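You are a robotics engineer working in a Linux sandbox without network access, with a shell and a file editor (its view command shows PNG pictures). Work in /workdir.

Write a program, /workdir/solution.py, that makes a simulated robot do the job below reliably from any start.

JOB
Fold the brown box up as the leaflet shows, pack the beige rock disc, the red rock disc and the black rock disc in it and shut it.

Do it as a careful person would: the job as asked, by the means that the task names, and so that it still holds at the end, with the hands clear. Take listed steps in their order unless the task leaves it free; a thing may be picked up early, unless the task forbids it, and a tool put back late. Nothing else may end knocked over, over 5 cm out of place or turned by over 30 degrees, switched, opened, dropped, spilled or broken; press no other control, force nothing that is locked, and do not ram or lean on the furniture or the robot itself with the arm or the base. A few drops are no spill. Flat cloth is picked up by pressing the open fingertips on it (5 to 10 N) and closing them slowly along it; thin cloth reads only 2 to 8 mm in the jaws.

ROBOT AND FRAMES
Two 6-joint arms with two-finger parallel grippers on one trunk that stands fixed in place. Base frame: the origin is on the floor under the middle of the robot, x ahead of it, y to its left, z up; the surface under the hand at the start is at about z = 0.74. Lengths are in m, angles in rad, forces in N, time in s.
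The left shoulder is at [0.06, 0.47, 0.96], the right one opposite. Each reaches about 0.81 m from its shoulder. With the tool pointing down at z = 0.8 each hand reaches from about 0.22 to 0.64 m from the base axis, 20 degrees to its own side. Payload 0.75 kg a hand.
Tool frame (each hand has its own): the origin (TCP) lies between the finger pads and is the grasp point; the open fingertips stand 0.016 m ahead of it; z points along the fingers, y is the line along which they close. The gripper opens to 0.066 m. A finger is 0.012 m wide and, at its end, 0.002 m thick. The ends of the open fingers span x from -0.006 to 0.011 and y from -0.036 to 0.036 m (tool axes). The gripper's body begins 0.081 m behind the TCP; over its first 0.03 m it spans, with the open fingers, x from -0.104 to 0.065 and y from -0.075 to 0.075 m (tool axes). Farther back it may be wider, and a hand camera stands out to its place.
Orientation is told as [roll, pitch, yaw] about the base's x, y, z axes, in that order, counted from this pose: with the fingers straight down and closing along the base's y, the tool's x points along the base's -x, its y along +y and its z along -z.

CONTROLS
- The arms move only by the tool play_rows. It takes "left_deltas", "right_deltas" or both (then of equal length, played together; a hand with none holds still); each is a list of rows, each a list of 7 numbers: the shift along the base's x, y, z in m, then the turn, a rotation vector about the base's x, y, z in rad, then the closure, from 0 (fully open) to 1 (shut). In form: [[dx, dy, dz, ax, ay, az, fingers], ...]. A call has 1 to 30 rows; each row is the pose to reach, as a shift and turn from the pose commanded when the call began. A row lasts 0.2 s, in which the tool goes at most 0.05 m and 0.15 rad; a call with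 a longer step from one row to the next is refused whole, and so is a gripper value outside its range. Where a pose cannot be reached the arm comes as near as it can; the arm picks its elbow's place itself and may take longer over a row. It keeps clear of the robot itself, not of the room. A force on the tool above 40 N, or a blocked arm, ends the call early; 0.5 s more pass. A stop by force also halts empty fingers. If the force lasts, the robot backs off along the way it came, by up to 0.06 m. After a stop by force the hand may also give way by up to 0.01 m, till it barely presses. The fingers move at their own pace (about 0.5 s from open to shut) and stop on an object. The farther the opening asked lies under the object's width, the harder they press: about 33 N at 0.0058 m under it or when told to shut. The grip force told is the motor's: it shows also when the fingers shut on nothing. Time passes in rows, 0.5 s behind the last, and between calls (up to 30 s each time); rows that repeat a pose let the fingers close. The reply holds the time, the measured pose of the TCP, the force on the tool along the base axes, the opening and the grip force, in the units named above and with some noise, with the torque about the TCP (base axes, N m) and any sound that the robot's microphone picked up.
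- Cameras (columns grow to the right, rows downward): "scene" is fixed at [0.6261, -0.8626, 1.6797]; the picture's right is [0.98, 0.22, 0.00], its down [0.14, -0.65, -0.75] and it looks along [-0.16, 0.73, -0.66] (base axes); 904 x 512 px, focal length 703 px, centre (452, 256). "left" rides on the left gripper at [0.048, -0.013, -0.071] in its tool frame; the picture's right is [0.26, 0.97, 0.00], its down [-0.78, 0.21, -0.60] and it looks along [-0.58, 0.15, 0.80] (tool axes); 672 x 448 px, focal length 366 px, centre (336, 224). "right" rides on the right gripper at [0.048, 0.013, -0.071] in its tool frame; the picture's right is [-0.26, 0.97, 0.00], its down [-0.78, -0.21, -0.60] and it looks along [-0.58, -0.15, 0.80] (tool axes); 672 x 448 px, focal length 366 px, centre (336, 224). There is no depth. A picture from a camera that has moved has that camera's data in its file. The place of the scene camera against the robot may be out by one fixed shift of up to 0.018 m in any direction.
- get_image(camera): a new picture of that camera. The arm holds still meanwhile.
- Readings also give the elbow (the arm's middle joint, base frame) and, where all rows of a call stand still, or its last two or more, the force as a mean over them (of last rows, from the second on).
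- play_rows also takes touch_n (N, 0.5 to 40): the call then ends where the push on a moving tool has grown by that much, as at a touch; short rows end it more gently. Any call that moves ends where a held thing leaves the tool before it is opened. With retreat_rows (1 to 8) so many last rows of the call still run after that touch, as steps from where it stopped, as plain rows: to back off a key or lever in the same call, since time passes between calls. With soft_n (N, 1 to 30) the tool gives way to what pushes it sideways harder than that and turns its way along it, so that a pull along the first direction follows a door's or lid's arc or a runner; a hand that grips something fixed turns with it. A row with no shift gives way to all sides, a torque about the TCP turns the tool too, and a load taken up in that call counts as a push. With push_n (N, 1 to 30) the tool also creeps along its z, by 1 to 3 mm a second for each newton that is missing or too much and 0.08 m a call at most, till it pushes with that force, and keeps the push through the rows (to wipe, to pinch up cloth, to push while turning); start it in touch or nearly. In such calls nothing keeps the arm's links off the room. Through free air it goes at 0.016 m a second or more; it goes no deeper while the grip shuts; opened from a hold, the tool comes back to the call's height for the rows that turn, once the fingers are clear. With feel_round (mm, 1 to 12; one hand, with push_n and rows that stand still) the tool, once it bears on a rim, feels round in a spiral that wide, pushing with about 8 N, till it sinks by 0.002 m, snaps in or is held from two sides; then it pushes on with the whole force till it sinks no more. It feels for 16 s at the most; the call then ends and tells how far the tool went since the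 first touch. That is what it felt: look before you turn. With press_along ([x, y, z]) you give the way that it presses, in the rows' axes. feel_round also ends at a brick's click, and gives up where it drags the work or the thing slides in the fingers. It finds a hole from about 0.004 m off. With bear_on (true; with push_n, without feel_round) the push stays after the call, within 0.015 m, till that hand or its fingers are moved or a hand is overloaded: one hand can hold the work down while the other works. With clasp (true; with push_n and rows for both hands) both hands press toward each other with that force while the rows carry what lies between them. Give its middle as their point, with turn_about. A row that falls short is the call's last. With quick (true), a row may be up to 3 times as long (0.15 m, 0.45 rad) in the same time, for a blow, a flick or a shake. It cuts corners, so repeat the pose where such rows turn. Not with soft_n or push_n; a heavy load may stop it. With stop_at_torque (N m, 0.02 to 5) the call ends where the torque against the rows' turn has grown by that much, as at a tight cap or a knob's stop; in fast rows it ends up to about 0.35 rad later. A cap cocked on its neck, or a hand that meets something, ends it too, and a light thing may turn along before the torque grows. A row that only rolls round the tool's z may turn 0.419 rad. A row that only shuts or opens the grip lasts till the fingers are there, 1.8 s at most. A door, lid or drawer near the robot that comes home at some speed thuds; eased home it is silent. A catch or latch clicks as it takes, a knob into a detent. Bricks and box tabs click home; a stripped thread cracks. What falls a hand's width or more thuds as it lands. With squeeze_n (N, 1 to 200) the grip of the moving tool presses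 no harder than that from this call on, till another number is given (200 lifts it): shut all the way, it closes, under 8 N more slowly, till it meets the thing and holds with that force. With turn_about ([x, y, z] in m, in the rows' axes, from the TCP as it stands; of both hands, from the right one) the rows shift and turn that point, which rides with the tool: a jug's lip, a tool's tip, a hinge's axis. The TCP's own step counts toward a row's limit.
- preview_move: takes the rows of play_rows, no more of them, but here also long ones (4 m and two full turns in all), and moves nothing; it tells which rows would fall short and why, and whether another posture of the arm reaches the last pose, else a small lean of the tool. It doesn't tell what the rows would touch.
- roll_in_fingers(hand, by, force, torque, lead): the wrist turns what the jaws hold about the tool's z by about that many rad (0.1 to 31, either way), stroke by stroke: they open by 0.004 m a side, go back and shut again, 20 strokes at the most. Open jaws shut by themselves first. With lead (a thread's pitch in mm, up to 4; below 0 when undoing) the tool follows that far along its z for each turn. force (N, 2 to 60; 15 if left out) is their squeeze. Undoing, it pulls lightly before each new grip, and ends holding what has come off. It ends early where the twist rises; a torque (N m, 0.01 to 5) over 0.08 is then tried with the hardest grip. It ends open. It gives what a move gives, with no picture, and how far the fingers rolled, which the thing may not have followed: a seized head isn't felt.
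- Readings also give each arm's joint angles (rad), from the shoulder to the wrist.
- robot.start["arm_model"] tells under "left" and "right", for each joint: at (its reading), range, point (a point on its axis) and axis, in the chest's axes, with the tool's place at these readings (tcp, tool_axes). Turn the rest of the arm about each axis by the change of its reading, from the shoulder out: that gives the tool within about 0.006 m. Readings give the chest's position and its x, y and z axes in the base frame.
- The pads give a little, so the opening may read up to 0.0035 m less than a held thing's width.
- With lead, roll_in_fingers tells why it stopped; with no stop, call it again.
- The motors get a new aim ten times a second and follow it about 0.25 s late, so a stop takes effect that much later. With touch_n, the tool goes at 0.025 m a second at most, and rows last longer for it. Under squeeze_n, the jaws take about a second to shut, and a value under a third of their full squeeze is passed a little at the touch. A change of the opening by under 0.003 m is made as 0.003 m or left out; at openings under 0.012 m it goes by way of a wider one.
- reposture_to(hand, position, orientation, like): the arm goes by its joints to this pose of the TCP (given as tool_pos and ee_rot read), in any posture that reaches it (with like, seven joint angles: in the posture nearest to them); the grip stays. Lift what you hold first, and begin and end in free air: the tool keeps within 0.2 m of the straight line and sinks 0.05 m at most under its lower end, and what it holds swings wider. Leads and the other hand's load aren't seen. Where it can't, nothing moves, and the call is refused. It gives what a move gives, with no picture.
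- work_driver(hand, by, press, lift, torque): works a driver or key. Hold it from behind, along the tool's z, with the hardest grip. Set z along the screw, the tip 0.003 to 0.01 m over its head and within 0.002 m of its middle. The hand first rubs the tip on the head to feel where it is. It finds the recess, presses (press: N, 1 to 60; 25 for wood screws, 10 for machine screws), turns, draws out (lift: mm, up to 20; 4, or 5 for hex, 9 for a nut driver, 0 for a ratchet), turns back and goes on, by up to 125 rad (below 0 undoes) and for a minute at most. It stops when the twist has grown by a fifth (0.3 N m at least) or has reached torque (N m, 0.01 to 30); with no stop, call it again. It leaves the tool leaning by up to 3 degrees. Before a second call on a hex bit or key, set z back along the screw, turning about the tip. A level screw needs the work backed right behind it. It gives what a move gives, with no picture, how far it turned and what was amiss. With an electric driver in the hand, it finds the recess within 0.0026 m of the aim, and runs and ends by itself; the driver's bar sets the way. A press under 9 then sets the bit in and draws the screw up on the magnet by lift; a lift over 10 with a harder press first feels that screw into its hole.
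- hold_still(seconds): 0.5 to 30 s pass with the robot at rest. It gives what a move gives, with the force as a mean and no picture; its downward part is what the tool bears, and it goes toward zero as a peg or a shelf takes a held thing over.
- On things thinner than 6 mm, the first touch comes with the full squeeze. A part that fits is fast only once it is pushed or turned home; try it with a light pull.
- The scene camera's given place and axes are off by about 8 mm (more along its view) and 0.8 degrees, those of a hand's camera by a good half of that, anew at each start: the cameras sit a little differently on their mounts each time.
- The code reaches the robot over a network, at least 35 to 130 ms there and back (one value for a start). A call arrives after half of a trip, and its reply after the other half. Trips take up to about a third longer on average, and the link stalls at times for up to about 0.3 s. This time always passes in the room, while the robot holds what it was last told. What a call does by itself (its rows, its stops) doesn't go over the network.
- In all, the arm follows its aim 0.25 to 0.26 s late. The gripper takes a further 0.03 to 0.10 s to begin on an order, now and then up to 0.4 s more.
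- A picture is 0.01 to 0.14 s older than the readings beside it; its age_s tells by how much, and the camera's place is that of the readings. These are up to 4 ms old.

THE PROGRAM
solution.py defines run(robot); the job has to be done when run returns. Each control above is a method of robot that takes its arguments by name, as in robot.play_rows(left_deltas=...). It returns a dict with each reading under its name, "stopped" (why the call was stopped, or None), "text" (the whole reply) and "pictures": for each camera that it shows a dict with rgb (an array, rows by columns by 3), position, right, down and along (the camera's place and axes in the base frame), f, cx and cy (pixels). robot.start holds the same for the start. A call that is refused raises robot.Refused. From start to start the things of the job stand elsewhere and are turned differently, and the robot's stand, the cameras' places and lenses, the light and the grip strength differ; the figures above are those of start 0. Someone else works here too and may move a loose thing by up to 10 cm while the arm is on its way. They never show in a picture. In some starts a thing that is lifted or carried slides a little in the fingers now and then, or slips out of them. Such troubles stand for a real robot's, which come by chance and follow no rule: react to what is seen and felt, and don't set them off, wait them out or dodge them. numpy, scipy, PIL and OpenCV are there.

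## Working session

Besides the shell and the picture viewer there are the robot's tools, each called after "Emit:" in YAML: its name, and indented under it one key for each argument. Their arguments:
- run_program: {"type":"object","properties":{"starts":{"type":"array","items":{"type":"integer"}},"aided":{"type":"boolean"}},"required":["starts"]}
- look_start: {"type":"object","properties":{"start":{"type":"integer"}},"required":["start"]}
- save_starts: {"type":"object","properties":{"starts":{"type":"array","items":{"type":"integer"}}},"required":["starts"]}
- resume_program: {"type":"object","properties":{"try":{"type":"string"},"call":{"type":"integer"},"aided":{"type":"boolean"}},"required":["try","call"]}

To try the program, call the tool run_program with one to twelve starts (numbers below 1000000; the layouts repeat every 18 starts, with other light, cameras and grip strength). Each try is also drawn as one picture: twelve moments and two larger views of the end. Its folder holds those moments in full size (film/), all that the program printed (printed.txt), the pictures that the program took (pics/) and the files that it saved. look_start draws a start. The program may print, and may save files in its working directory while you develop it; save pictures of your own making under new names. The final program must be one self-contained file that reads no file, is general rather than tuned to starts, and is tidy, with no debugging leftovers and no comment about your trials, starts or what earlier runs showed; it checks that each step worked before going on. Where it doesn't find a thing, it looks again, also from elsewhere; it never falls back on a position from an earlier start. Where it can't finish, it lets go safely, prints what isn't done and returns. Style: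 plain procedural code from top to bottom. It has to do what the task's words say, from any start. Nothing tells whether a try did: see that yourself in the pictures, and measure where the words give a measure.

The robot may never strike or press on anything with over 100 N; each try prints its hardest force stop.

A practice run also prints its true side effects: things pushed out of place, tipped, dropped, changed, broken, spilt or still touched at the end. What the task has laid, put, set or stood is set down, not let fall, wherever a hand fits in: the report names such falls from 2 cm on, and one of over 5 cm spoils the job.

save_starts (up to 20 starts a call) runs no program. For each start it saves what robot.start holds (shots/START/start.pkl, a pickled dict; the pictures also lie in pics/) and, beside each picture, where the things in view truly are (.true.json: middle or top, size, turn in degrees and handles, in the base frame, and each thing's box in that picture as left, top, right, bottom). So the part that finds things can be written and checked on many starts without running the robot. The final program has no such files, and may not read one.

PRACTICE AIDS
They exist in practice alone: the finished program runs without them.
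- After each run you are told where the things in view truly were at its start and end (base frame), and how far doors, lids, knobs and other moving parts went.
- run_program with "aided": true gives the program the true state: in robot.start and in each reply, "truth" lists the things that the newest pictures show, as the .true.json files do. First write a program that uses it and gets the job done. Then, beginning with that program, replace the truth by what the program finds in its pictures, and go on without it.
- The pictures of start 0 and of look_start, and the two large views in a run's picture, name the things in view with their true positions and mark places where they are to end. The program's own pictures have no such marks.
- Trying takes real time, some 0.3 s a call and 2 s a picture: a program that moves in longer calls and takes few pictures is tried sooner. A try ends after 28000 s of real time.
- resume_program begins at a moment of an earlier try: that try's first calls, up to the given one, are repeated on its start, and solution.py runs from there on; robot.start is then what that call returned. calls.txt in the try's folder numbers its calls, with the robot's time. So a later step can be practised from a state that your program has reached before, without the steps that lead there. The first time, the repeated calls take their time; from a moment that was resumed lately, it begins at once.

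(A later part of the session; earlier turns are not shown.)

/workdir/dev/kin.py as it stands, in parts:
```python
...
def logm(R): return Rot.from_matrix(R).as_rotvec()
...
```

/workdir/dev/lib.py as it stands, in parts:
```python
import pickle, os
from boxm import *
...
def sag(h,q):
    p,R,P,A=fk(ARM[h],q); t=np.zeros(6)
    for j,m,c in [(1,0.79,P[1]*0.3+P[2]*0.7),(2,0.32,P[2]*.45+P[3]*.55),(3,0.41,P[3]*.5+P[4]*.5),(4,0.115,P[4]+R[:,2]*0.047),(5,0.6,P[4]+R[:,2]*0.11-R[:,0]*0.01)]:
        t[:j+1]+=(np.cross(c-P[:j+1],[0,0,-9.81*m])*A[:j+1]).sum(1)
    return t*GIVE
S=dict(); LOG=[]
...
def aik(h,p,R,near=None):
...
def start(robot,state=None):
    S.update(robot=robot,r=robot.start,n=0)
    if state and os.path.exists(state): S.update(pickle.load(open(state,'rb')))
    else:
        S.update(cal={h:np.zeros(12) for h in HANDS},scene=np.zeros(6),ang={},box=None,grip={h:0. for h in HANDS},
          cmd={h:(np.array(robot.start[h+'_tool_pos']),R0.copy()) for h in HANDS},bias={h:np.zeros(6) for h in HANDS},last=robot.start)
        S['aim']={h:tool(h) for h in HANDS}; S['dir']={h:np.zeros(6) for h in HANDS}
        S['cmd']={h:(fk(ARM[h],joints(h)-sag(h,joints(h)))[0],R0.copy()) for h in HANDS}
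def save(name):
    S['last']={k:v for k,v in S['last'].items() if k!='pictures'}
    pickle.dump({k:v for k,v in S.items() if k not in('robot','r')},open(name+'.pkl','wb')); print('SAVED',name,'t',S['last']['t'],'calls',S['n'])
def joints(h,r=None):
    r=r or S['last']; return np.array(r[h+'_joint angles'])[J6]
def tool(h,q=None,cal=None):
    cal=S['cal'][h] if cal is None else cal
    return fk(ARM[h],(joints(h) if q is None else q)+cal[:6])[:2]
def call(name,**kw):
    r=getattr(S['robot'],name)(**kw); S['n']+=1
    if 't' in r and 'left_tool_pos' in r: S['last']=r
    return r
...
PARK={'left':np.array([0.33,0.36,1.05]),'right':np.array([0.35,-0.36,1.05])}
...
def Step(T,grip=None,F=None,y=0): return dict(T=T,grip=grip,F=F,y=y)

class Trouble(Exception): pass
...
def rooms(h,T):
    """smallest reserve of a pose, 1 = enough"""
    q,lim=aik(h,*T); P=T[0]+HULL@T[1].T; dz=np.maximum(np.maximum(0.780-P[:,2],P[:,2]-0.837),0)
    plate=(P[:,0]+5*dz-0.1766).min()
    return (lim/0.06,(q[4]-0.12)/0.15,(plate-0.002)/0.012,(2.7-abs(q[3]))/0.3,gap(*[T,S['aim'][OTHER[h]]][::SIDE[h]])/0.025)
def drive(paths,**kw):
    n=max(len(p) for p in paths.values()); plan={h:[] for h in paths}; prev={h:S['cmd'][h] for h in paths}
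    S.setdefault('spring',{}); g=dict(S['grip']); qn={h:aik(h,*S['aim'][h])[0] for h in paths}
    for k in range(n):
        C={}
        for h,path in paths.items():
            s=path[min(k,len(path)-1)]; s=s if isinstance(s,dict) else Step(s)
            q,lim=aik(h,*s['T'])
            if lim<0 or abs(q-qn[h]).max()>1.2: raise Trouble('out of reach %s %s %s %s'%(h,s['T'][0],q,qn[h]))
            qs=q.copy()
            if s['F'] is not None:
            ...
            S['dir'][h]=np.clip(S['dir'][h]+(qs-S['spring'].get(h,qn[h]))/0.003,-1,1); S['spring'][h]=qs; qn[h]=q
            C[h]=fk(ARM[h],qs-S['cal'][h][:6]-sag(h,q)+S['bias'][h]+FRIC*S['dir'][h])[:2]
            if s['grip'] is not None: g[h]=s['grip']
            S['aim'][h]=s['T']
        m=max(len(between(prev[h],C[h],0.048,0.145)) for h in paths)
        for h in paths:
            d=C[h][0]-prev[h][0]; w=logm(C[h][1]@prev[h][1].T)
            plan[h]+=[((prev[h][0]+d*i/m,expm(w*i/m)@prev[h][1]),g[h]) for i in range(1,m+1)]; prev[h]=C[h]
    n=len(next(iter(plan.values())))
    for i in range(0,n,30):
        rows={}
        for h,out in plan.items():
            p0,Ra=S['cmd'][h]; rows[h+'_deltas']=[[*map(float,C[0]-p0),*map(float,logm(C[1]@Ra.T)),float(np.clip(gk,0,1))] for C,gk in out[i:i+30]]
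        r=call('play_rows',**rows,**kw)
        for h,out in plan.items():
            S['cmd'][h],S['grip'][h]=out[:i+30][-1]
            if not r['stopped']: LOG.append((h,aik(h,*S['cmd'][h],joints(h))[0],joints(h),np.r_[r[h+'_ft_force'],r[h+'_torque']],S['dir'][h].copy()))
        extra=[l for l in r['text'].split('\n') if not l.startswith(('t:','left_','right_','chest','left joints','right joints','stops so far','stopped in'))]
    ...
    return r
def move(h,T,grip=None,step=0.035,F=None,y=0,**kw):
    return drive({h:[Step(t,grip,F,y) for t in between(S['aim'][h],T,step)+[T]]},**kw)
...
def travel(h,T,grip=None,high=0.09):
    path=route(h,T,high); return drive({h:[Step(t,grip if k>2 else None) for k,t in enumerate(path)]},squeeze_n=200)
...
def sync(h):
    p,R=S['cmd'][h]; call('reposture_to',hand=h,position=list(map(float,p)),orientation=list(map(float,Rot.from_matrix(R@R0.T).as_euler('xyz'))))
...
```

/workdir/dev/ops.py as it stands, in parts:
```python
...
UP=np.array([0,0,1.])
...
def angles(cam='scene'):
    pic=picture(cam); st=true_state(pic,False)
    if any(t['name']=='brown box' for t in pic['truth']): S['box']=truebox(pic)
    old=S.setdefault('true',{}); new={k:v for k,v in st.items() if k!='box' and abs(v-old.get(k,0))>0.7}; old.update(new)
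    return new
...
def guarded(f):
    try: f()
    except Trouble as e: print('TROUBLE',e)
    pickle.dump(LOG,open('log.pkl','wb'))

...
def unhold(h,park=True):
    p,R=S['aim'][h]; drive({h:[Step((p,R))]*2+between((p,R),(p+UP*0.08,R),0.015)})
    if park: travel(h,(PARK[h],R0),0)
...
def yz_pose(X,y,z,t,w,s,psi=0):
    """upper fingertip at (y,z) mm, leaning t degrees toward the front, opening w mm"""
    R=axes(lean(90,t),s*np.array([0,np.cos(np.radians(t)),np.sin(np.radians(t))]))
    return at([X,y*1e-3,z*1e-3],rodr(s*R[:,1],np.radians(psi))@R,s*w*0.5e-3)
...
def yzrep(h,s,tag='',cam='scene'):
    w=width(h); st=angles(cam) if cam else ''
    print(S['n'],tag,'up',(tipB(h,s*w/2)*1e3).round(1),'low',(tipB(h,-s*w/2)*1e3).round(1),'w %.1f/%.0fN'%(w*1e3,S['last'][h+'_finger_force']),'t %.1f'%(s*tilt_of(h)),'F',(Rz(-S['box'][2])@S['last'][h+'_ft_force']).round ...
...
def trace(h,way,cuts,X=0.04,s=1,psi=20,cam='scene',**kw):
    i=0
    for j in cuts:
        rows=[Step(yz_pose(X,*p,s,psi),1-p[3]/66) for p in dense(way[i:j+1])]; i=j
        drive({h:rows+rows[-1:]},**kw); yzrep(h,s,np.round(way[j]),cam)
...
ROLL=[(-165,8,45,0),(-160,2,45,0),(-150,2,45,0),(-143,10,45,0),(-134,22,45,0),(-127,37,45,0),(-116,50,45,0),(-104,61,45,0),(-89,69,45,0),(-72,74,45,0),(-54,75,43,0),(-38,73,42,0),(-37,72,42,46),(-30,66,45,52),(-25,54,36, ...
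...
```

Emit:
resume_program:
  try: "047_start17"
  call: 160
  aided: true

```text
start 17: the program ran to its end; ended at 389 s after 38 calls; force stops 0; side effects: disc box is still touched; disc box front is still touched; disc box inner is still touched; picture: runs/049_start17/film.png
truly, at the start (base frame, m): brown box middle [0.323, 0.096, 0.741], turned -53.0 degrees; rock disc middle [0.495, -0.156, 0.753], turned -60.0 degrees; brown box inside top [0.325, 0.097, 0.743], turned -53.0 degrees; rock disc middle [0.552, -0.099, 0.753], turned -45.0 degrees; rock disc middle [0.608, -0.043, 0.753], turned -30.0 degrees; brown box back wall middle [0.39, 0.147, 0.741], turned to -0.0 degrees (shut 90.0, open 0.0); brown box front wall middle [0.257, 0.046, 0.741], turned to -0.0 degrees (shut 90.0, open 0.0); brown box right side middle [0.395, 0.002, 0.741], turned to 0.0 degrees (shut 90.0, open 0.0); brown box wall top middle [0.237, 0.031, 0.741], turned to -0.0 degrees (shut 90.0, open 0.0); brown box right front ear middle [0.327, -0.049, 0.741], turned to -0.0 degrees (shut 90.0, open 0.0); brown box right back ear middle [0.461, 0.053, 0.741], turned to 0.0 degrees (shut 90.0, open 0.0); brown box left side middle [0.252, 0.19, 0.741], turned to 0.0 degrees (shut 90.0, open 0.0); brown box inner wall middle [0.218, 0.016, 0.741], turned to 0.0 degrees (shut 90.0, open 0.0); brown box lid middle [0.452, 0.194, 0.741], turned to -0.0 degrees (shut 90.0, open 0.0); brown box left back ear middle [0.318, 0.24, 0.741], turned to 0.0 degrees (shut 90.0, open 0.0); brown box left front ear middle [0.184, 0.138, 0.741], turned to -0.0 degrees (shut 90.0, open 0.0)
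truly, at the end (base frame, m): brown box middle [0.364, 0.108, 0.741], turned -31.0 degrees; rock disc middle [0.495, -0.156, 0.753], turned -60.0 degrees; brown box inside top [0.365, 0.109, 0.743], turned -31.0 degrees; rock disc middle [0.552, -0.099, 0.753], turned -45.0 degrees; rock disc middle [0.608, -0.043, 0.753], turned -30.0 degrees; brown box wall top middle [0.334, 0.058, 0.787], turned to 51.5 degrees (shut 90.0, open 0.0); brown box inner wall middle [0.344, 0.075, 0.776], turned to 74.9 degrees (shut 90.0, open 0.0); brown box front wall middle [0.333, 0.055, 0.763], turned to 90.8 degrees (shut 90.0, open 0.0); brown box back wall middle [0.407, 0.179, 0.741], turned to 0.0 degrees (shut 90.0, open 0.0); brown box left back ear middle [0.332, 0.199, 0.765], turned to 80.7 degrees (shut 90.0, open 0.0); brown box right side middle [0.448, 0.057, 0.763], turned to 85.5 degrees (shut 90.0, open 0.0); brown box right back ear middle [0.46, 0.123, 0.765], turned to 81.3 degrees (shut 90.0, open 0.0); brown box left side middle [0.28, 0.159, 0.763], turned to 84.6 degrees (shut 90.0, open 0.0); brown box lid middle [0.447, 0.246, 0.742], turned to 0.2 degrees (shut 90.0, open 0.0); brown box left lid wing middle [0.356, 0.304, 0.742], turned to 0.7 degrees (shut 90.0, open 0.0); brown box right lid wing middle [0.541, 0.193, 0.742], turned to 0.0 degrees (shut 90.0, open 0.0)
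truly, parts that move: brown box back wall turns from 90 (shut) to 0 (open) degrees: -0 at the start, -0 to 1.1 on the way, 0 at the end; brown box front wall turns from 90 (shut) to 0 (open) degrees: -0 at the start, -0 to 92 on the way, 90.8 at the end; brown box right side turns from 90 (shut) to 0 (open) degrees: 0 at the start, 0 to 86.1 on the way, 85.5 at the end; brown box wall top turns from 90 (shut) to 0 (open) degrees: -0 at the start, -0.2 to 58.6 on the way, 51.5 at the end; brown box right front ear turns from 90 (shut) to 0 (open) degrees: -0 at the start, -0 to 105 on the way, 105 at the end; brown box right back ear turns from 90 (shut) to 0 (open) degrees: 0 at the start, 0 to 81.4 on the way, 81.3 at the end; brown box left side turns from 90 (shut) to 0 (open) degrees: 0 at the start, 0 to 91.1 on the way, 84.6 at the end; brown box inner wall turns from 90 (shut) to 0 (open) degrees: 0 at the start, 0 to 74.9 on the way, 74.9 at the end
carried [ 0.0011 -0.0006 -0.0111]
[('brown box', [0.357, 0.098, 0.765], 6), ('brown box inner wall', [0.284, -0.012, 0.776], None)]
173 [-146    8   45    0] up [  33.7 -145.2    5.4] low [  33.7 -145.2    5.4] w 0.0/26N t 44.9 F [-0. -4.  3.] 
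carried [0.0042 0.0034 0.0106] {'inner wall': 1.9, 'wall top': 1.9, 'left side': 91.1, 'front wall': 2.1, 'back wall': 1.1}
182 hold s-1 in [ 6.4 30.5  4.4] out [-33.   23.3   4.3] w 40.0/0N t -0.3 F [ 0.  1. 30.] [ 0.  4.  1.  5.  3. -9.] 
{'back wall': 0.0, 'wall top': 2.6, 'front wall': 5.2} [ 0.3596  0.104  -0.5692]
SAVED held t 367.2 calls 183
185 [-116   50   45    0] up [  30.6 -123.8   46.7] low [  30.6 -123.8   46.7] w 0.0/26N t 44.5 F [ 1. -4. -3.] {'inner wall': 18.1, 'wall top': 34.9, 'front wall': 12.9, 'left side': 89.3}
187 [-72  74  45   0] up [ 34.3 -70.5  73. ] low [ 34.3 -70.5  73. ] w 0.0/26N t 44.8 F [-0. -7.  3.] {'inner wall': 11.7, 'wall top': 27.6, 'right front ear': 85.4, 'front wall': 68.2, 'left side': 82.6, 'right side': 82.8}
189 [-38  73  42   0] up [ 35.4 -37.3  70.6] low [ 35.4 -37.3  70.6] w 0.0/26N t 41.6 F [  1. -11.   3.] {'inner wall': 13.2, 'wall top': 32.6, 'front wall': 91.4}
191 [-30  66  45  52] up [ 33.8 -27.3  71.1] low [ 34.1 -64.7  32.7] w 53.6/2N t 45.8 F [-1. -2.  6.] {'wall top': 38.9, 'right front ear': 94.1, 'inner wall': 16.4}
193 [-25  54  36  49] up [ 33.5 -22.2  59.6] low [ 33.1 -60.9  30.8] w 48.2/1N t 36.7 F [ -1. -12.  10.] {'wall top': 54.7}
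195 [-24  44  26  45] up [ 34.1 -20.7  50.1] low [ 33.9 -61.3  29.7] w 45.5/2N t 26.6 F [ -0. -11.   8.] {'wall top': 58.6, 'inner wall': 27.4}
197 [-28  32  16  38] up [ 34.2 -22.5  42.2] low [ 34.2 -60.3  30.7] w 39.5/5N t 16.9 F [ -1. -15.  11.] {'wall top': 41.2, 'inner wall': 63.6, 'left side': 83.3}
  >> stopped in row 5 (right hand): the held thing left the tool; the commanded pose is now the measured one []
TROUBLE stopped
```

```bash
cd /workdir; python3 -c "
from PIL import Image
im=Image.open('runs/049_start17/film.png'); print(im.size); im.crop((0,600,1280,1000)).resize((1920,600),Image.LANCZOS).save('v/a.png')"; ls runs/049_start17/film; tail -8 runs/049_start17/calls.txt
```

```text
(1280, 1000)
00_325s.png
01_325s.png
02_337s.png
03_338s.png
04_353s.png
05_367s.png
06_375s.png
07_378s.png
08_382s.png
09_383s.png
10_387s.png
11_389s.png
191 381.7 s get_image
192 383.3 s play_rows
193 383.4 s get_image
194 385.2 s play_rows
195 385.3 s get_image
196 387.1 s play_rows
197 387.2 s get_image
198 389.3 s play_rows
```

View /workdir/v/a.png

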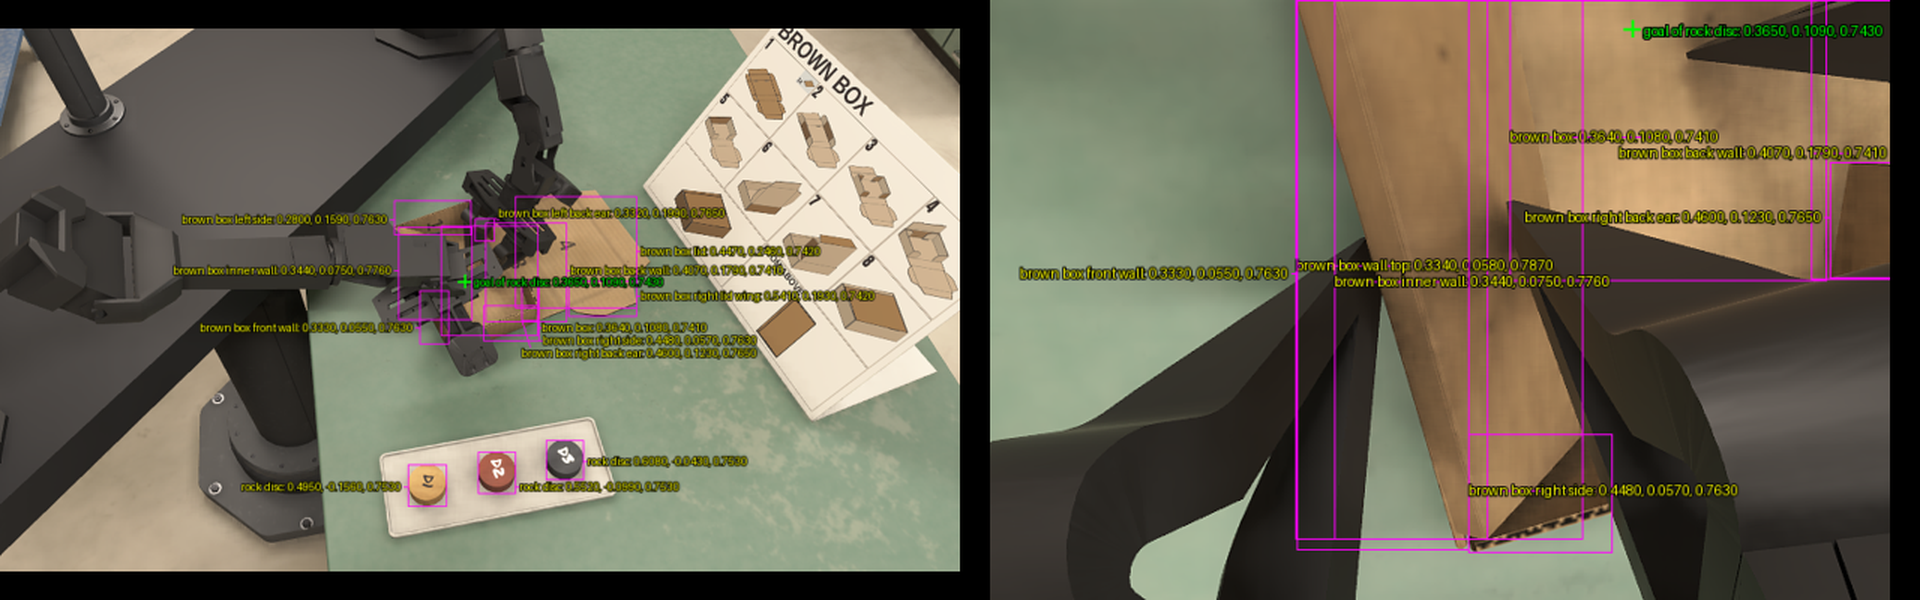

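```bash
cd /workdir; python3 - <<'E'
s=open('dev/lib.py').read()
old=s[s.index("    n=len(next(iter(plan.values())))\n    for i in range(0,n,30):"):s.index("def move(h,T,grip=None")]
new='''    n=len(next(iter(plan.values()))); i=0
    while i<n:
        rows={}
        for h,out in plan.items():
            p0,Ra=S['cmd'][h]; rows[h+'_deltas']=[[*map(float,C[0]-p0),*map(float,logm(C[1]@Ra.T)),float(np.clip(gk,0,1))] for C,gk in out[i:i+30]]
        r=call('play_rows',**rows,**kw)
        for h,out in plan.items():
            S['cmd'][h],S['grip'][h]=out[i:i+30][-1]
            if not r['stopped']: LOG.append((h,aik(h,*S['cmd'][h],joints(h))[0],joints(h),np.r_[r[h+'_ft_force'],r[h+'_torque']],S['dir'][h].copy()))
        extra=[l for l in r['text'].split('\\n') if not l.startswith(('t:','left_','right_','chest','left joints','right joints','stops so far','stopped in'))]
        if r['stopped'] or extra: print('  >>',r['stopped'],extra)
        if r['stopped']:
            for h in plan: S['cmd'][h]=fk(ARM[h],joints(h)-sag(h,joints(h)))[:2]; S['lost'].add(h)
            if 'left the tool' in r['stopped']:
                i+=int(re.search(r'row (\\d+)',r['stopped']).group(1)); continue
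            for h in plan: S['aim'][h]=tool(h); S['spring'].pop(h)
        if r['stopped'] or 'out of reach' in r['text'] or min(joints(h)[4] for h in plan)<0: raise Trouble('stopped')
        i+=30
    return r
'''
s=s.replace(old,new).replace("import pickle, os","import pickle, os, re").replace("S.setdefault('spring',{});","S.setdefault('spring',{}); S.setdefault('lost',set());")
open('dev/lib.py','w').write(s)
E
cat > solution.py <<'E'
import sys; sys.path.insert(0,'/workdir/dev')
from ops import *
X=0.035
def job():
    trace('right',[(-146,8,45,0)]+ROLL[3:],(9,11,12,13,14,15,16,17),X,squeeze_n=20)
    save('rolled')
    drive({'right':[Step(S['aim']['right'],1)]*4},squeeze_n=200); yzrep('right',1,'squeezed','right')
    drive({'right':[Step(S['aim']['right'],0.5)]*4},squeeze_n=200); yzrep('right',1,'open','right')
def run(robot):
    start(robot,'/workdir/runs/049_start17/held.pkl'); guarded(job)
E
```

```text
(no output)
```

Emit:
resume_program:
  try: "049_start17"
  call: 183
  aided: true

```text
start 17: the program ran to its end; ended at 395 s after 21 calls; force stops 0; side effects: disc box is still touched; disc box inner is still touched; picture: runs/050_start17/film.png
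truly, at the start (base frame, m): brown box middle [0.323, 0.096, 0.741], turned -53.0 degrees; rock disc middle [0.495, -0.156, 0.753], turned -60.0 degrees; brown box inside top [0.325, 0.097, 0.743], turned -53.0 degrees; rock disc middle [0.552, -0.099, 0.753], turned -45.0 degrees; rock disc middle [0.608, -0.043, 0.753], turned -30.0 degrees; brown box back wall middle [0.39, 0.147, 0.741], turned to -0.0 degrees (shut 90.0, open 0.0); brown box front wall middle [0.257, 0.046, 0.741], turned to -0.0 degrees (shut 90.0, open 0.0); brown box right side middle [0.395, 0.002, 0.741], turned to 0.0 degrees (shut 90.0, open 0.0); brown box wall top middle [0.237, 0.031, 0.741], turned to -0.0 degrees (shut 90.0, open 0.0); brown box right front ear middle [0.327, -0.049, 0.741], turned to -0.0 degrees (shut 90.0, open 0.0); brown box right back ear middle [0.461, 0.053, 0.741], turned to 0.0 degrees (shut 90.0, open 0.0); brown box left side middle [0.252, 0.19, 0.741], turned to 0.0 degrees (shut 90.0, open 0.0); brown box inner wall middle [0.218, 0.016, 0.741], turned to 0.0 degrees (shut 90.0, open 0.0); brown box lid middle [0.452, 0.194, 0.741], turned to -0.0 degrees (shut 90.0, open 0.0); brown box left back ear middle [0.318, 0.24, 0.741], turned to 0.0 degrees (shut 90.0, open 0.0); brown box left front ear middle [0.184, 0.138, 0.741], turned to -0.0 degrees (shut 90.0, open 0.0)
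truly, at the end (base frame, m): brown box middle [0.366, 0.109, 0.742], turned -29.0 degrees; rock disc middle [0.495, -0.156, 0.753], turned -60.0 degrees; brown box inside top [0.366, 0.111, 0.743], turned -29.0 degrees; rock disc middle [0.552, -0.099, 0.753], turned -45.0 degrees; rock disc middle [0.608, -0.043, 0.753], turned -30.0 degrees; brown box inner wall middle [0.342, 0.068, 0.772], turned to 99.4 degrees (shut 90.0, open 0.0); brown box front wall middle [0.335, 0.055, 0.763], turned to 87.0 degrees (shut 90.0, open 0.0); brown box wall top middle [0.335, 0.056, 0.787], turned to 48.9 degrees (shut 90.0, open 0.0); brown box back wall middle [0.407, 0.182, 0.742], turned to -0.0 degrees (shut 90.0, open 0.0); brown box left back ear middle [0.332, 0.199, 0.764], turned to 80.6 degrees (shut 90.0, open 0.0); brown box right side middle [0.45, 0.061, 0.763], turned to 87.7 degrees (shut 90.0, open 0.0); brown box right back ear middle [0.46, 0.127, 0.764], turned to 81.2 degrees (shut 90.0, open 0.0); brown box left side middle [0.281, 0.157, 0.763], turned to 87.7 degrees (shut 90.0, open 0.0); brown box lid middle [0.445, 0.249, 0.742], turned to 0.0 degrees (shut 90.0, open 0.0); brown box left lid wing middle [0.352, 0.305, 0.742], turned to 0.7 degrees (shut 90.0, open 0.0); brown box right lid wing middle [0.54, 0.199, 0.742], turned to 0.0 degrees (shut 90.0, open 0.0)
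truly, parts that move: brown box back wall turns from 90 (shut) to 0 (open) degrees: -0 at the start, -0.1 to 1.1 on the way, -0 at the end; brown box front wall turns from 90 (shut) to 0 (open) degrees: -0 at the start, -0 to 91.4 on the way, 87 at the end; brown box right side turns from 90 (shut) to 0 (open) degrees: 0 at the start, 0 to 87.7 on the way, 87.7 at the end; brown box wall top turns from 90 (shut) to 0 (open) degrees: -0 at the start, -0.2 to 60.9 on the way, 48.9 at the end; brown box right front ear turns from 90 (shut) to 0 (open) degrees: -0 at the start, -0 to 91.5 on the way, 91.5 at the end; brown box right back ear turns from 90 (shut) to 0 (open) degrees: 0 at the start, 0 to 81.4 on the way, 81.2 at the end; brown box left side turns from 90 (shut) to 0 (open) degrees: 0 at the start, 0 to 91.1 on the way, 87.7 at the end; brown box inner wall turns from 90 (shut) to 0 (open) degrees: 0 at the start, 0 to 118.5 on the way, 99.4 at the end
186 [-38  73  42   0] up [ 30.6 -45.7  71.6] low [ 30.6 -45.7  71.6] w 0.0/25N t 42.1 F [ 0. -7.  3.] {'inner wall': 8.7, 'wall top': 26.3, 'front wall': 90.2, 'left side': 82.7, 'right side': 82.8}
188 [-30  66  45  52] up [ 32.3 -27.2  71.2] low [ 32.6 -62.4  34.9] w 50.6/1N t 45.8 F [-0.  1.  5.] {'wall top': 40.6, 'inner wall': 14.5, 'front wall': 91.0}
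190 [-25  54  36  49] up [ 31.8 -21.7  58.4] low [ 31.7 -62.4  28.4] w 50.6/1N t 36.4 F [-1. -8.  6.] {'wall top': 58.5}
192 [-24  44  26  45] up [ 32.4 -20.5  50. ] low [ 32.3 -61.2  29.6] w 45.6/3N t 26.7 F [ -0. -10.   7.] {'wall top': 59.3, 'inner wall': 29.4}
194 [-28  32  16  38] up [ 32.9 -23.4  40.9] low [ 32.8 -61.1  29.6] w 39.4/4N t 16.7 F [ -1. -14.  10.] {'wall top': 51.7, 'inner wall': 55.2, 'right side': 83.8, 'left side': 83.8}
  >> stopped in row 5 (right hand): the held thing left the tool; the commanded pose is now the measured one []
196 [-35  22  10  30] up [ 33.1 -33.2  28.3] low [ 32.9 -62.7  22.7] w 30.1/6N t 10.6 F [ 1.  2. -2.] {'inner wall': 78.0, 'front wall': 86.7, 'right side': 85.6, 'left side': 85.6}
198 [-45.  17.   8.  20.] up [ 33.  -41.3  22.2] low [ 32.5 -61.   19. ] w 19.9/4N t 9.2 F [ 0. -3.  6.] {'inner wall': 99.0, 'front wall': 88.4, 'right side': 86.5, 'left side': 86.5}
200 [-54  15   8   8] up [ 32.1 -50.6  18.8] low [ 31.9 -60.9  17.2] w 10.4/14N t 8.4 F [1. 3. 2.] {'front wall': 90.4, 'wall top': 59.9, 'right side': 87.5, 'left side': 87.6}
SAVED rolled t 391.3 calls 200
202 squeezed up [ 31.9 -51.   19.4] low [ 31.7 -60.5  18. ] w 9.6/29N t 8.1 F [-1. -8. -1.] {'inner wall': 118.5, 'wall top': 60.9}
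204 open up [ 32.7 -36.6  21.6] low [ 32.6 -69.   16.6] w 32.8/0N t 8.7 F [-0.  0.  2.] {'inner wall': 99.4, 'front wall': 87.0, 'wall top': 48.9}
```

```bash
cd /workdir; cat > solution.py <<'E'
import sys; sys.path.insert(0,'/workdir/dev')
from ops import *
X=0.035
def job():
    h='right'
    for z,N in ((17,0),(14,5),(11,10),(8,15),(6,20)):
        drive({h:[Step(yz_pose(X,-53,z,4,8,1,20),1,-UP*N)]*3},squeeze_n=20); yzrep(h,1,'down %d'%z,'right')
    drive({'right':[Step(yz_pose(X,-53,12,4,8,1,20),0.5)]*4},squeeze_n=200); yzrep('right',1,'open','right')
    p,R=S['aim'][h]; move(h,(p+UP*0.07,R),step=0.015); print(angles('right')); sync(h); travel(h,(PARK[h],R0),0); unhold('left'); print(angles(),S['box']); save('front')
def run(robot):
    start(robot,'/workdir/runs/050_start17/rolled.pkl'); guarded(job)
E
```

```text
(no output)
```

Emit:
resume_program:
  try: "050_start17"
  call: 200
  aided: true

```text
start 17: the program ran to its end; ended at 394 s after 3 calls; force stops 0; side effects: disc box is still touched; disc box front is still touched; disc box inner is still touched; picture: runs/051_start17/film.png
truly, at the start (base frame, m): brown box middle [0.323, 0.096, 0.741], turned -53.0 degrees; rock disc middle [0.495, -0.156, 0.753], turned -60.0 degrees; brown box inside top [0.325, 0.097, 0.743], turned -53.0 degrees; rock disc middle [0.552, -0.099, 0.753], turned -45.0 degrees; rock disc middle [0.608, -0.043, 0.753], turned -30.0 degrees; brown box back wall middle [0.39, 0.147, 0.741], turned to -0.0 degrees (shut 90.0, open 0.0); brown box front wall middle [0.257, 0.046, 0.741], turned to -0.0 degrees (shut 90.0, open 0.0); brown box right side middle [0.395, 0.002, 0.741], turned to 0.0 degrees (shut 90.0, open 0.0); brown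 box wall top middle [0.237, 0.031, 0.741], turned to -0.0 degrees (shut 90.0, open 0.0); brown box right front ear middle [0.327, -0.049, 0.741], turned to -0.0 degrees (shut 90.0, open 0.0); brown box right back ear middle [0.461, 0.053, 0.741], turned to 0.0 degrees (shut 90.0, open 0.0); brown box left side middle [0.252, 0.19, 0.741], turned to 0.0 degrees (shut 90.0, open 0.0); brown box inner wall middle [0.218, 0.016, 0.741], turned to 0.0 degrees (shut 90.0, open 0.0); brown box lid middle [0.452, 0.194, 0.741], turned to -0.0 degrees (shut 90.0, open 0.0); brown box left back ear middle [0.318, 0.24, 0.741], turned to 0.0 degrees (shut 90.0, open 0.0); brown box left front ear middle [0.184, 0.138, 0.741], turned to -0.0 degrees (shut 90.0, open 0.0)
truly, at the end (base frame, m): brown box middle [0.368, 0.113, 0.742], turned -28.0 degrees; rock disc middle [0.495, -0.156, 0.753], turned -60.0 degrees; brown box inside top [0.369, 0.115, 0.743], turned -28.0 degrees; rock disc middle [0.552, -0.099, 0.753], turned -45.0 degrees; rock disc middle [0.608, -0.043, 0.753], turned -30.0 degrees; brown box inner wall middle [0.342, 0.065, 0.767], turned to 118.8 degrees (shut 90.0, open 0.0); brown box front wall middle [0.339, 0.059, 0.763], turned to 90.6 degrees (shut 90.0, open 0.0); brown box wall top middle [0.34, 0.062, 0.786], turned to 60.6 degrees (shut 90.0, open 0.0); brown box back wall middle [0.407, 0.187, 0.742], turned to -0.0 degrees (shut 90.0, open 0.0); brown box left back ear middle [0.333, 0.203, 0.764], turned to 80.6 degrees (shut 90.0, open 0.0); brown box right side middle [0.454, 0.067, 0.763], turned to 87.7 degrees (shut 90.0, open 0.0); brown box right back ear middle [0.462, 0.133, 0.764], turned to 81.2 degrees (shut 90.0, open 0.0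); brown box left side middle [0.282, 0.159, 0.763], turned to 87.7 degrees (shut 90.0, open 0.0); brown box lid middle [0.444, 0.255, 0.742], turned to 0.0 degrees (shut 90.0, open 0.0); brown box right lid wing middle [0.54, 0.206, 0.742], turned to 0.0 degrees (shut 90.0, open 0.0); brown box lid flap middle [0.479, 0.32, 0.742], turned to 0.1 degrees (shut 90.0, open 0.0)
truly, parts that move: brown box back wall turns from 90 (shut) to 0 (open) degrees: -0 at the start, -0 to -0 on the way, -0 at the end; brown box front wall turns from 90 (shut) to 0 (open) degrees: -0 at the start, -0 to 91.4 on the way, 90.6 at the end; brown box right side turns from 90 (shut) to 0 (open) degrees: 0 at the start, 0 to 87.7 on the way, 87.7 at the end; brown box wall top turns from 90 (shut) to 0 (open) degrees: -0 at the start, -0 to 60.6 on the way, 60.6 at the end; brown box right front ear turns from 90 (shut) to 0 (open) degrees: -0 at the start, -0 to 99.2 on the way, 90 at the end; brown box right back ear turns from 90 (shut) to 0 (open) degrees: 0 at the start, 0 to 81.3 on the way, 81.2 at the end; brown box left side turns from 90 (shut) to 0 (open) degrees: 0 at the start, 0 to 90.9 on the way, 87.7 at the end; brown box inner wall turns from 90 (shut) to 0 (open) degrees: 0 at the start, 0 to 118.8 on the way, 118.8 at the end
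202 down 17 up [ 32.3 -51.6  18.9] low [ 32.1 -60.4  18.2] w 8.8/23N t 4.3 F [ -0. -10.   6.] {'inner wall': 118.8, 'wall top': 60.6}
  >> None ['right hand out of reach, approached as far as the arm can: row 1 (row 1: joint 2 at its end (1 is at the shoulder); short by 0.004 m and 0.017 rad)']
TROUBLE stopped
```

```bash
cd /workdir; cat > solution.py <<'E'
import sys; sys.path.insert(0,'/workdir/dev')
from ops import *
X=0.035
def job():
    h='right'; angles(); move(h,yz_pose(X,-53,17,8,8,1,35),squeeze_n=10)
    for z,N in ((17,0),(14,5),(11,10),(8,15),(6,20)):
        T=yz_pose(X,-53,z,6,8,1,35); print(rooms(h,T))
        drive({h:[Step(T,1,-UP*N)]*3},squeeze_n=20); yzrep(h,1,'down %d'%z,'right')
    drive({'right':[Step(yz_pose(X,-53,12,6,8,1,35),0.5)]*4},squeeze_n=200); yzrep('right',1,'open','right')
    p,R=S['aim'][h]; move(h,(p+UP*0.07,R),step=0.015); print(angles('right')); sync(h); travel(h,(PARK[h],R0),0); unhold('left'); print(angles(),S['box']); save('front')
def run(robot):
    start(robot,'/workdir/runs/050_start17/rolled.pkl'); guarded(job)
E
```

```text
(no output)
```

Emit:
resume_program:
  try: "050_start17"
  call: 200
  aided: true

```text
start 17: the program ran to its end; ended at 392 s after 1 calls; force stops 0; side effects: disc box is still touched; disc box front is still touched; disc box inner is still touched; picture: runs/052_start17/film.png
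truly, at the start (base frame, m): brown box middle [0.323, 0.096, 0.741], turned -53.0 degrees; rock disc middle [0.495, -0.156, 0.753], turned -60.0 degrees; brown box inside top [0.325, 0.097, 0.743], turned -53.0 degrees; rock disc middle [0.552, -0.099, 0.753], turned -45.0 degrees; rock disc middle [0.608, -0.043, 0.753], turned -30.0 degrees; brown box back wall middle [0.39, 0.147, 0.741], turned to -0.0 degrees (shut 90.0, open 0.0); brown box front wall middle [0.257, 0.046, 0.741], turned to -0.0 degrees (shut 90.0, open 0.0); brown box right side middle [0.395, 0.002, 0.741], turned to 0.0 degrees (shut 90.0, open 0.0); brown box wall top middle [0.237, 0.031, 0.741], turned to -0.0 degrees (shut 90.0, open 0.0); brown box right front ear middle [0.327, -0.049, 0.741], turned to -0.0 degrees (shut 90.0, open 0.0); brown box right back ear middle [0.461, 0.053, 0.741], turned to 0.0 degrees (shut 90.0, open 0.0); brown box left side middle [0.252, 0.19, 0.741], turned to 0.0 degrees (shut 90.0, open 0.0); brown box inner wall middle [0.218, 0.016, 0.741], turned to 0.0 degrees (shut 90.0, open 0.0); brown box lid middle [0.452, 0.194, 0.741], turned to -0.0 degrees (shut 90.0, open 0.0); brown box left back ear middle [0.318, 0.24, 0.741], turned to 0.0 degrees (shut 90.0, open 0.0); brown box left front ear middle [0.184, 0.138, 0.741], turned to -0.0 degrees (shut 90.0, open 0.0)
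truly, at the end (base frame, m): brown box middle [0.367, 0.112, 0.742], turned -29.0 degrees; rock disc middle [0.495, -0.156, 0.753], turned -60.0 degrees; brown box inside top [0.368, 0.114, 0.743], turned -29.0 degrees; rock disc middle [0.552, -0.099, 0.753], turned -45.0 degrees; rock disc middle [0.608, -0.043, 0.753], turned -30.0 degrees; brown box inner wall middle [0.34, 0.064, 0.767], turned to 118.3 degrees (shut 90.0, open 0.0); brown box front wall middle [0.337, 0.059, 0.763], turned to 90.4 degrees (shut 90.0, open 0.0); brown box wall top middle [0.339, 0.061, 0.786], turned to 59.9 degrees (shut 90.0, open 0.0); brown box back wall middle [0.408, 0.185, 0.742], turned to -0.0 degrees (shut 90.0, open 0.0); brown box left back ear middle [0.333, 0.202, 0.764], turned to 80.6 degrees (shut 90.0, open 0.0); brown box right side middle [0.452, 0.065, 0.763], turned to 87.6 degrees (shut 90.0, open 0.0); brown box right back ear middle [0.461, 0.13, 0.764], turned to 81.2 degrees (shut 90.0, open 0.0); brown box left side middle [0.282, 0.16, 0.763], turned to 87.6 degrees (shut 90.0, open 0.0); brown box lid middle [0.446, 0.253, 0.742], turned to 0.0 degrees (shut 90.0, open 0.0); brown box right lid wing middle [0.541, 0.203, 0.742], turned to 0.0 degrees (shut 90.0, open 0.0); brown box lid flap middle [0.482, 0.317, 0.742], turned to 0.1 degrees (shut 90.0, open 0.0)
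truly, parts that move: brown box back wall turns from 90 (shut) to 0 (open) degrees: -0 at the start, -0 to -0 on the way, -0 at the end; brown box front wall turns from 90 (shut) to 0 (open) degrees: -0 at the start, -0 to 90.4 on the way, 90.4 at the end; brown box right side turns from 90 (shut) to 0 (open) degrees: 0 at the start, 0 to 87.6 on the way, 87.6 at the end; brown box wall top turns from 90 (shut) to 0 (open) degrees: -0 at the start, -0 to 59.9 on the way, 59.9 at the end; brown box right front ear turns from 90 (shut) to 0 (open) degrees: -0 at the start, -0 to -0 on the way, -0 at the end; brown box right back ear turns from 90 (shut) to 0 (open) degrees: 0 at the start, 0 to 81.2 on the way, 81.2 at the end; brown box left side turns from 90 (shut) to 0 (open) degrees: 0 at the start, 0 to 87.6 on the way, 87.6 at the end; brown box inner wall turns from 90 (shut) to 0 (open) degrees: 0 at the start, 0 to 118.3 on the way, 118.3 at the end
TROUBLE out of reach right [0.3792 0.0381 0.7677] [0.8143 1.2416 0.5674 0.6334 1.4076 1.1488] [0.8395 1.1748 0.6711 0.5584 1.3269 1.1676]
```

View /workdir/v/top0.png

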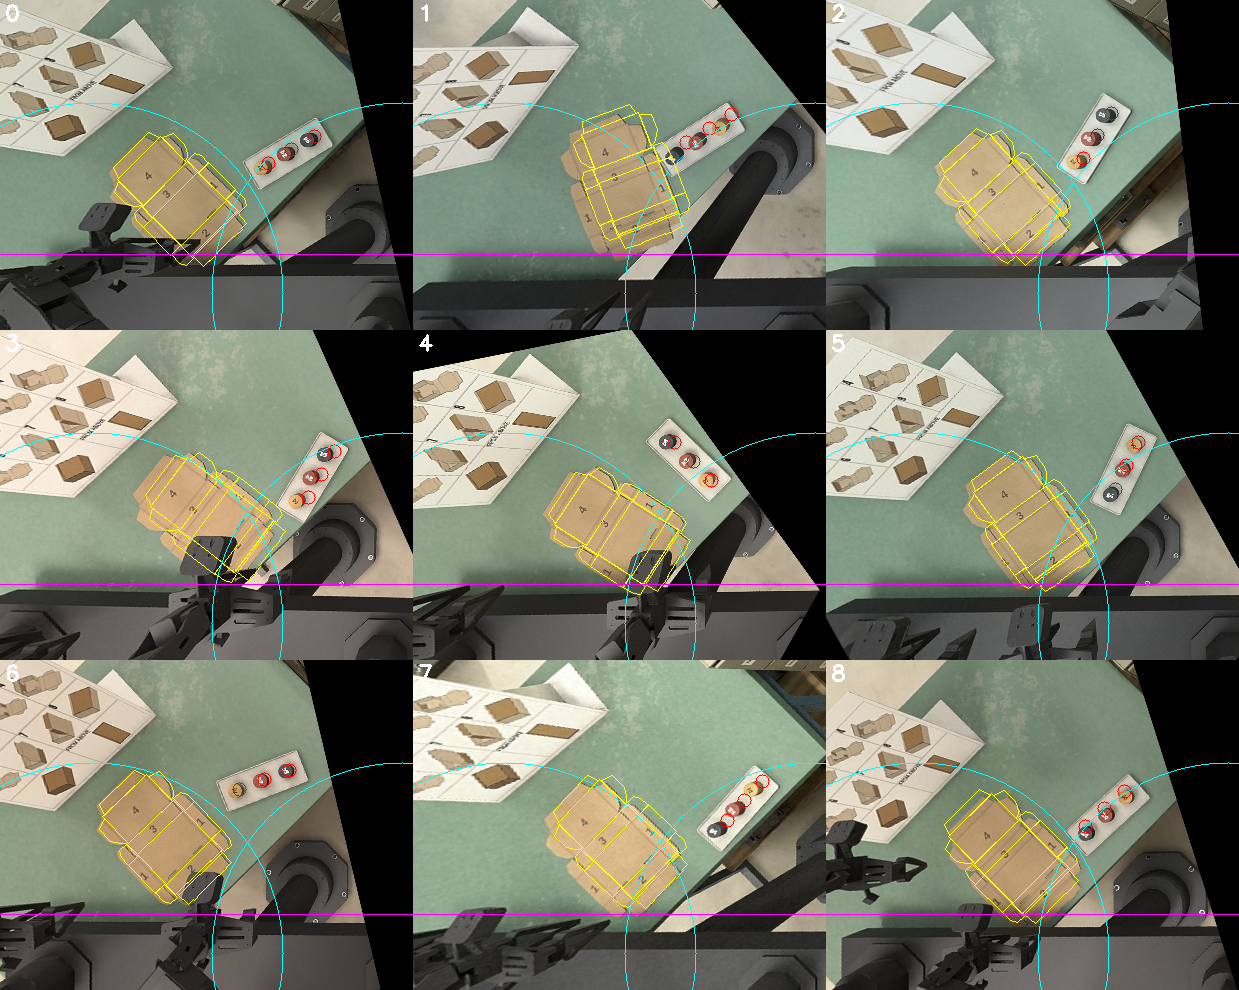

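View /workdir/v/top1.png

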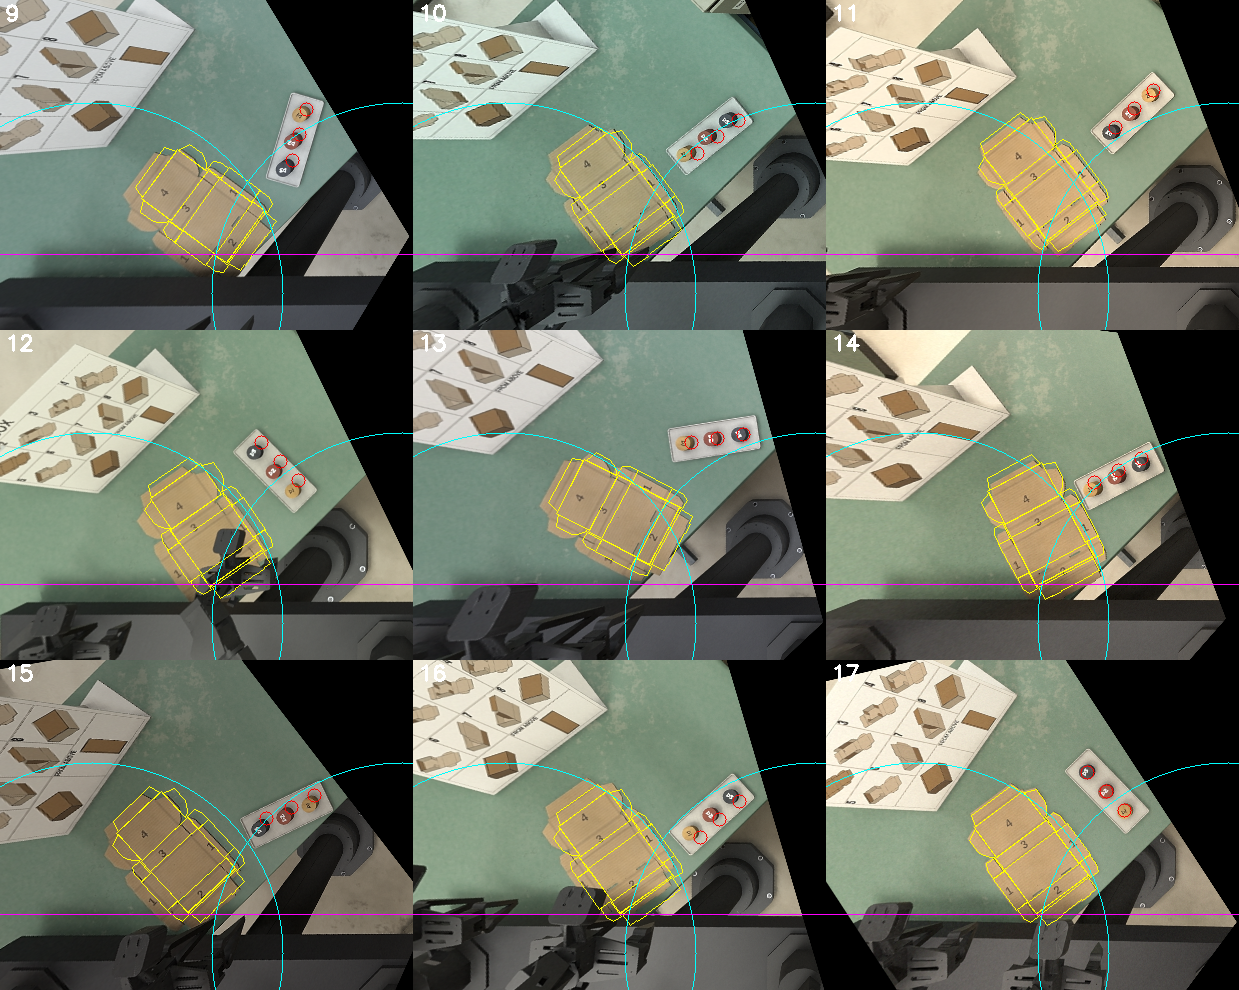

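```bash
cd /workdir; python3 -c "
import pickle,numpy as np
L=pickle.load(open('dev/lay.pkl','rb')); print(type(L)); 
for l in (L.items() if isinstance(L,dict) else L): print(l)
" | cut -c1-300; cat dev/t30.py
```

```text
<class 'dict'>
(0, {'box': array([ 0.317     ,  0.175     , -0.78539816]), 'discs': [[0.455, -0.065, 0.753], [0.496, -0.134, 0.753], [0.537, -0.202, 0.753]], 'tray': {'name': 'disc tray', 'centre': [0.496, -0.134, 0.744], 'size': [0.1, 0.26, 0.008], 'yaw': -149.0, 'tilt': 0, 'foot_top_z': [0.74, 0.748], 'box': [41
(1, {'box': array([ 0.372     ,  0.075     , -1.20427718]), 'discs': [[0.603, -0.215, 0.753], [0.561, -0.148, 0.753], [0.518, -0.08, 0.753]], 'tray': {'name': 'disc tray', 'centre': [0.561, -0.148, 0.744], 'size': [0.1, 0.26, 0.008], 'yaw': 32.0, 'tilt': 0, 'foot_top_z': [0.74, 0.748], 'box': [381, 
(2, {'box': array([ 0.322     ,  0.18      , -0.83775804]), 'discs': [[0.471, -0.029, 0.753], [0.539, -0.072, 0.753], [0.606, -0.115, 0.753]], 'tray': None, 'leaf': None})
(3, {'box': array([ 0.357     ,  0.063     , -0.64577182]), 'discs': [[0.443, -0.185, 0.753], [0.512, -0.225, 0.753], [0.582, -0.265, 0.753]], 'tray': {'name': 'disc tray', 'centre': [0.512, -0.225, 0.744], 'size': [0.1, 0.26, 0.008], 'yaw': -120.0, 'tilt': 0, 'foot_top_z': [0.74, 0.748], 'box': [39
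(4, {'box': array([ 0.318     ,  0.087     , -0.57595865]), 'discs': [[0.495, -0.156, 0.753], [0.552, -0.099, 0.753], [0.608, -0.042, 0.753]], 'tray': {'name': 'disc tray', 'centre': [0.552, -0.099, 0.744], 'size': [0.1, 0.26, 0.008], 'yaw': -45.0, 'tilt': 0, 'foot_top_z': [0.74, 0.748], 'box': [388
(5, {'box': array([ 0.335    ,  0.1      , -0.9424778]), 'discs': [[0.61, -0.196, 0.753], [0.539, -0.161, 0.753], [0.467, -0.126, 0.753]], 'tray': None, 'leaf': None})
(6, {'box': array([ 0.382     ,  0.22      , -0.80285146]), 'discs': [[0.558, 0.023, 0.753], [0.587, -0.052, 0.753], [0.616, -0.126, 0.753]], 'tray': None, 'leaf': None})
(7, {'box': array([ 0.37      ,  0.091     , -0.76794487]), 'discs': [[0.583, -0.309, 0.753], [0.523, -0.256, 0.753], [0.463, -0.203, 0.753]], 'tray': None, 'leaf': None})
(8, {'box': array([ 0.325     ,  0.159     , -0.78539816]), 'discs': [[0.553, -0.154, 0.753], [0.499, -0.094, 0.753], [0.446, -0.035, 0.753]], 'tray': None, 'leaf': None})
(9, {'box': array([ 0.294     ,  0.091     , -0.62831853]), 'discs': [[0.619, -0.18, 0.753], [0.542, -0.157, 0.753], [0.465, -0.135, 0.753]], 'tray': None, 'leaf': None})
(10, {'box': array([ 0.32     ,  0.101    , -0.9250245]), 'discs': [[0.485, -0.111, 0.753], [0.535, -0.174, 0.753], [0.585, -0.236, 0.753]], 'tray': {'name': 'disc tray', 'centre': [0.535, -0.174, 0.744], 'size': [0.1, 0.26, 0.008], 'yaw': -141.0, 'tilt': 0, 'foot_top_z': [0.74, 0.748], 'box': [410,
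(11, {'box': array([ 0.364     ,  0.066     , -0.90757121]), 'discs': [[0.675, -0.243, 0.753], [0.62, -0.184, 0.753], [0.565, -0.126, 0.753]], 'tray': None, 'leaf': None})
(12, {'box': array([ 0.314     ,  0.094     , -0.95993109]), 'discs': [[0.495, -0.156, 0.753], [0.552, -0.099, 0.753], [0.608, -0.043, 0.753]], 'tray': {'name': 'disc tray', 'centre': [0.552, -0.099, 0.744], 'size': [0.1, 0.26, 0.008], 'yaw': -45.0, 'tilt': 0, 'foot_top_z': [0.74, 0.748], 'box': [38
(13, {'box': array([ 0.374     ,  0.08      , -0.48869219]), 'discs': [[0.608, -0.094, 0.753], [0.62, -0.173, 0.753], [0.632, -0.252, 0.753]], 'tray': None, 'leaf': None})
(14, {'box': array([ 0.313     ,  0.075     , -1.08210414]), 'discs': [[0.487, -0.065, 0.753], [0.524, -0.136, 0.753], [0.56, -0.207, 0.753]], 'tray': None, 'leaf': None})
(15, {'box': array([ 0.329     ,  0.18      , -0.82030475]), 'discs': [[0.538, -0.204, 0.753], [0.503, -0.132, 0.753], [0.469, -0.059, 0.753]], 'tray': {'name': 'disc tray', 'centre': [0.503, -0.132, 0.744], 'size': [0.1, 0.26, 0.008], 'yaw': 25.0, 'tilt': 0, 'foot_top_z': [0.74, 0.748], 'box': [361
(16, {'box': array([ 0.324    ,  0.105    , -0.9424778]), 'discs': [[0.413, -0.121, 0.753], [0.467, -0.179, 0.753], [0.521, -0.238, 0.753]], 'tray': None, 'leaf': None})
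(17, {'box': array([ 0.323    ,  0.096    , -0.9250245]), 'discs': [[0.495, -0.156, 0.753], [0.552, -0.099, 0.753], [0.608, -0.043, 0.753]], 'tray': None, 'leaf': None})
import sys; sys.path.insert(0,'/workdir/dev')
from ops import *
S.update(pickle.load(open('/workdir/runs/029_start17/ears.pkl','rb')))
def earposes(side,end,s,l,goal=155):
    name=side+' '+end+' ear'; sx=1 if side=='right' else -1; sy=1 if end=='back' else -1
    def G(th,up=0.0):
        R,t=panel_frame(name,{side:85,name:th}); p=R@[sx*(0.0965+0.024),sy*(0.0583+0.028),0]+t+UP*up
        return at(p,axes(R@[-sx*np.cos(l),sy*np.sin(l),0],s*R[:,2]))
    return [G(0,0.04)]+[G(t) for t in np.linspace(0,goal,6)]
def ok(Ts):
    q=np.array([aik('left',*T)[0] for T in Ts])
    return min(room('left',T) for T in Ts)-9*(abs(np.diff(q,axis=0)).max()>2)
out=[]
for home in ([0.358,0.135,-33],[0.358,0.135,-25]):
  S['box']=np.r_[home[:2],np.radians(home[2])]
  E={(a,b):[(s,l,earposes(a,b,s,np.radians(l))) for s in (1,-1) for l in (0,10,20)] for a in ('left','right') for b in ('front','back')}
  for X in (-0.02,0,0.02):
   for Y in (-0.135,):
    for az in (95,115):
     for tilt in (35,50):
      for s in (1,-1):
        T=at([X,Y,TH],axes(lean(az,tilt),s*hdir(az+90))); S['aim']['left']=(PARK['left'],R0); r=room('right',T)
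        if r<0: continue
        S['aim']['right']=T
        print(home,X,Y,az,tilt,s,'%.1f'%r,{k:'%.1f %d %d'%max((ok(Ts),s,l) for s,l,Ts in v) for k,v in E.items()})
```

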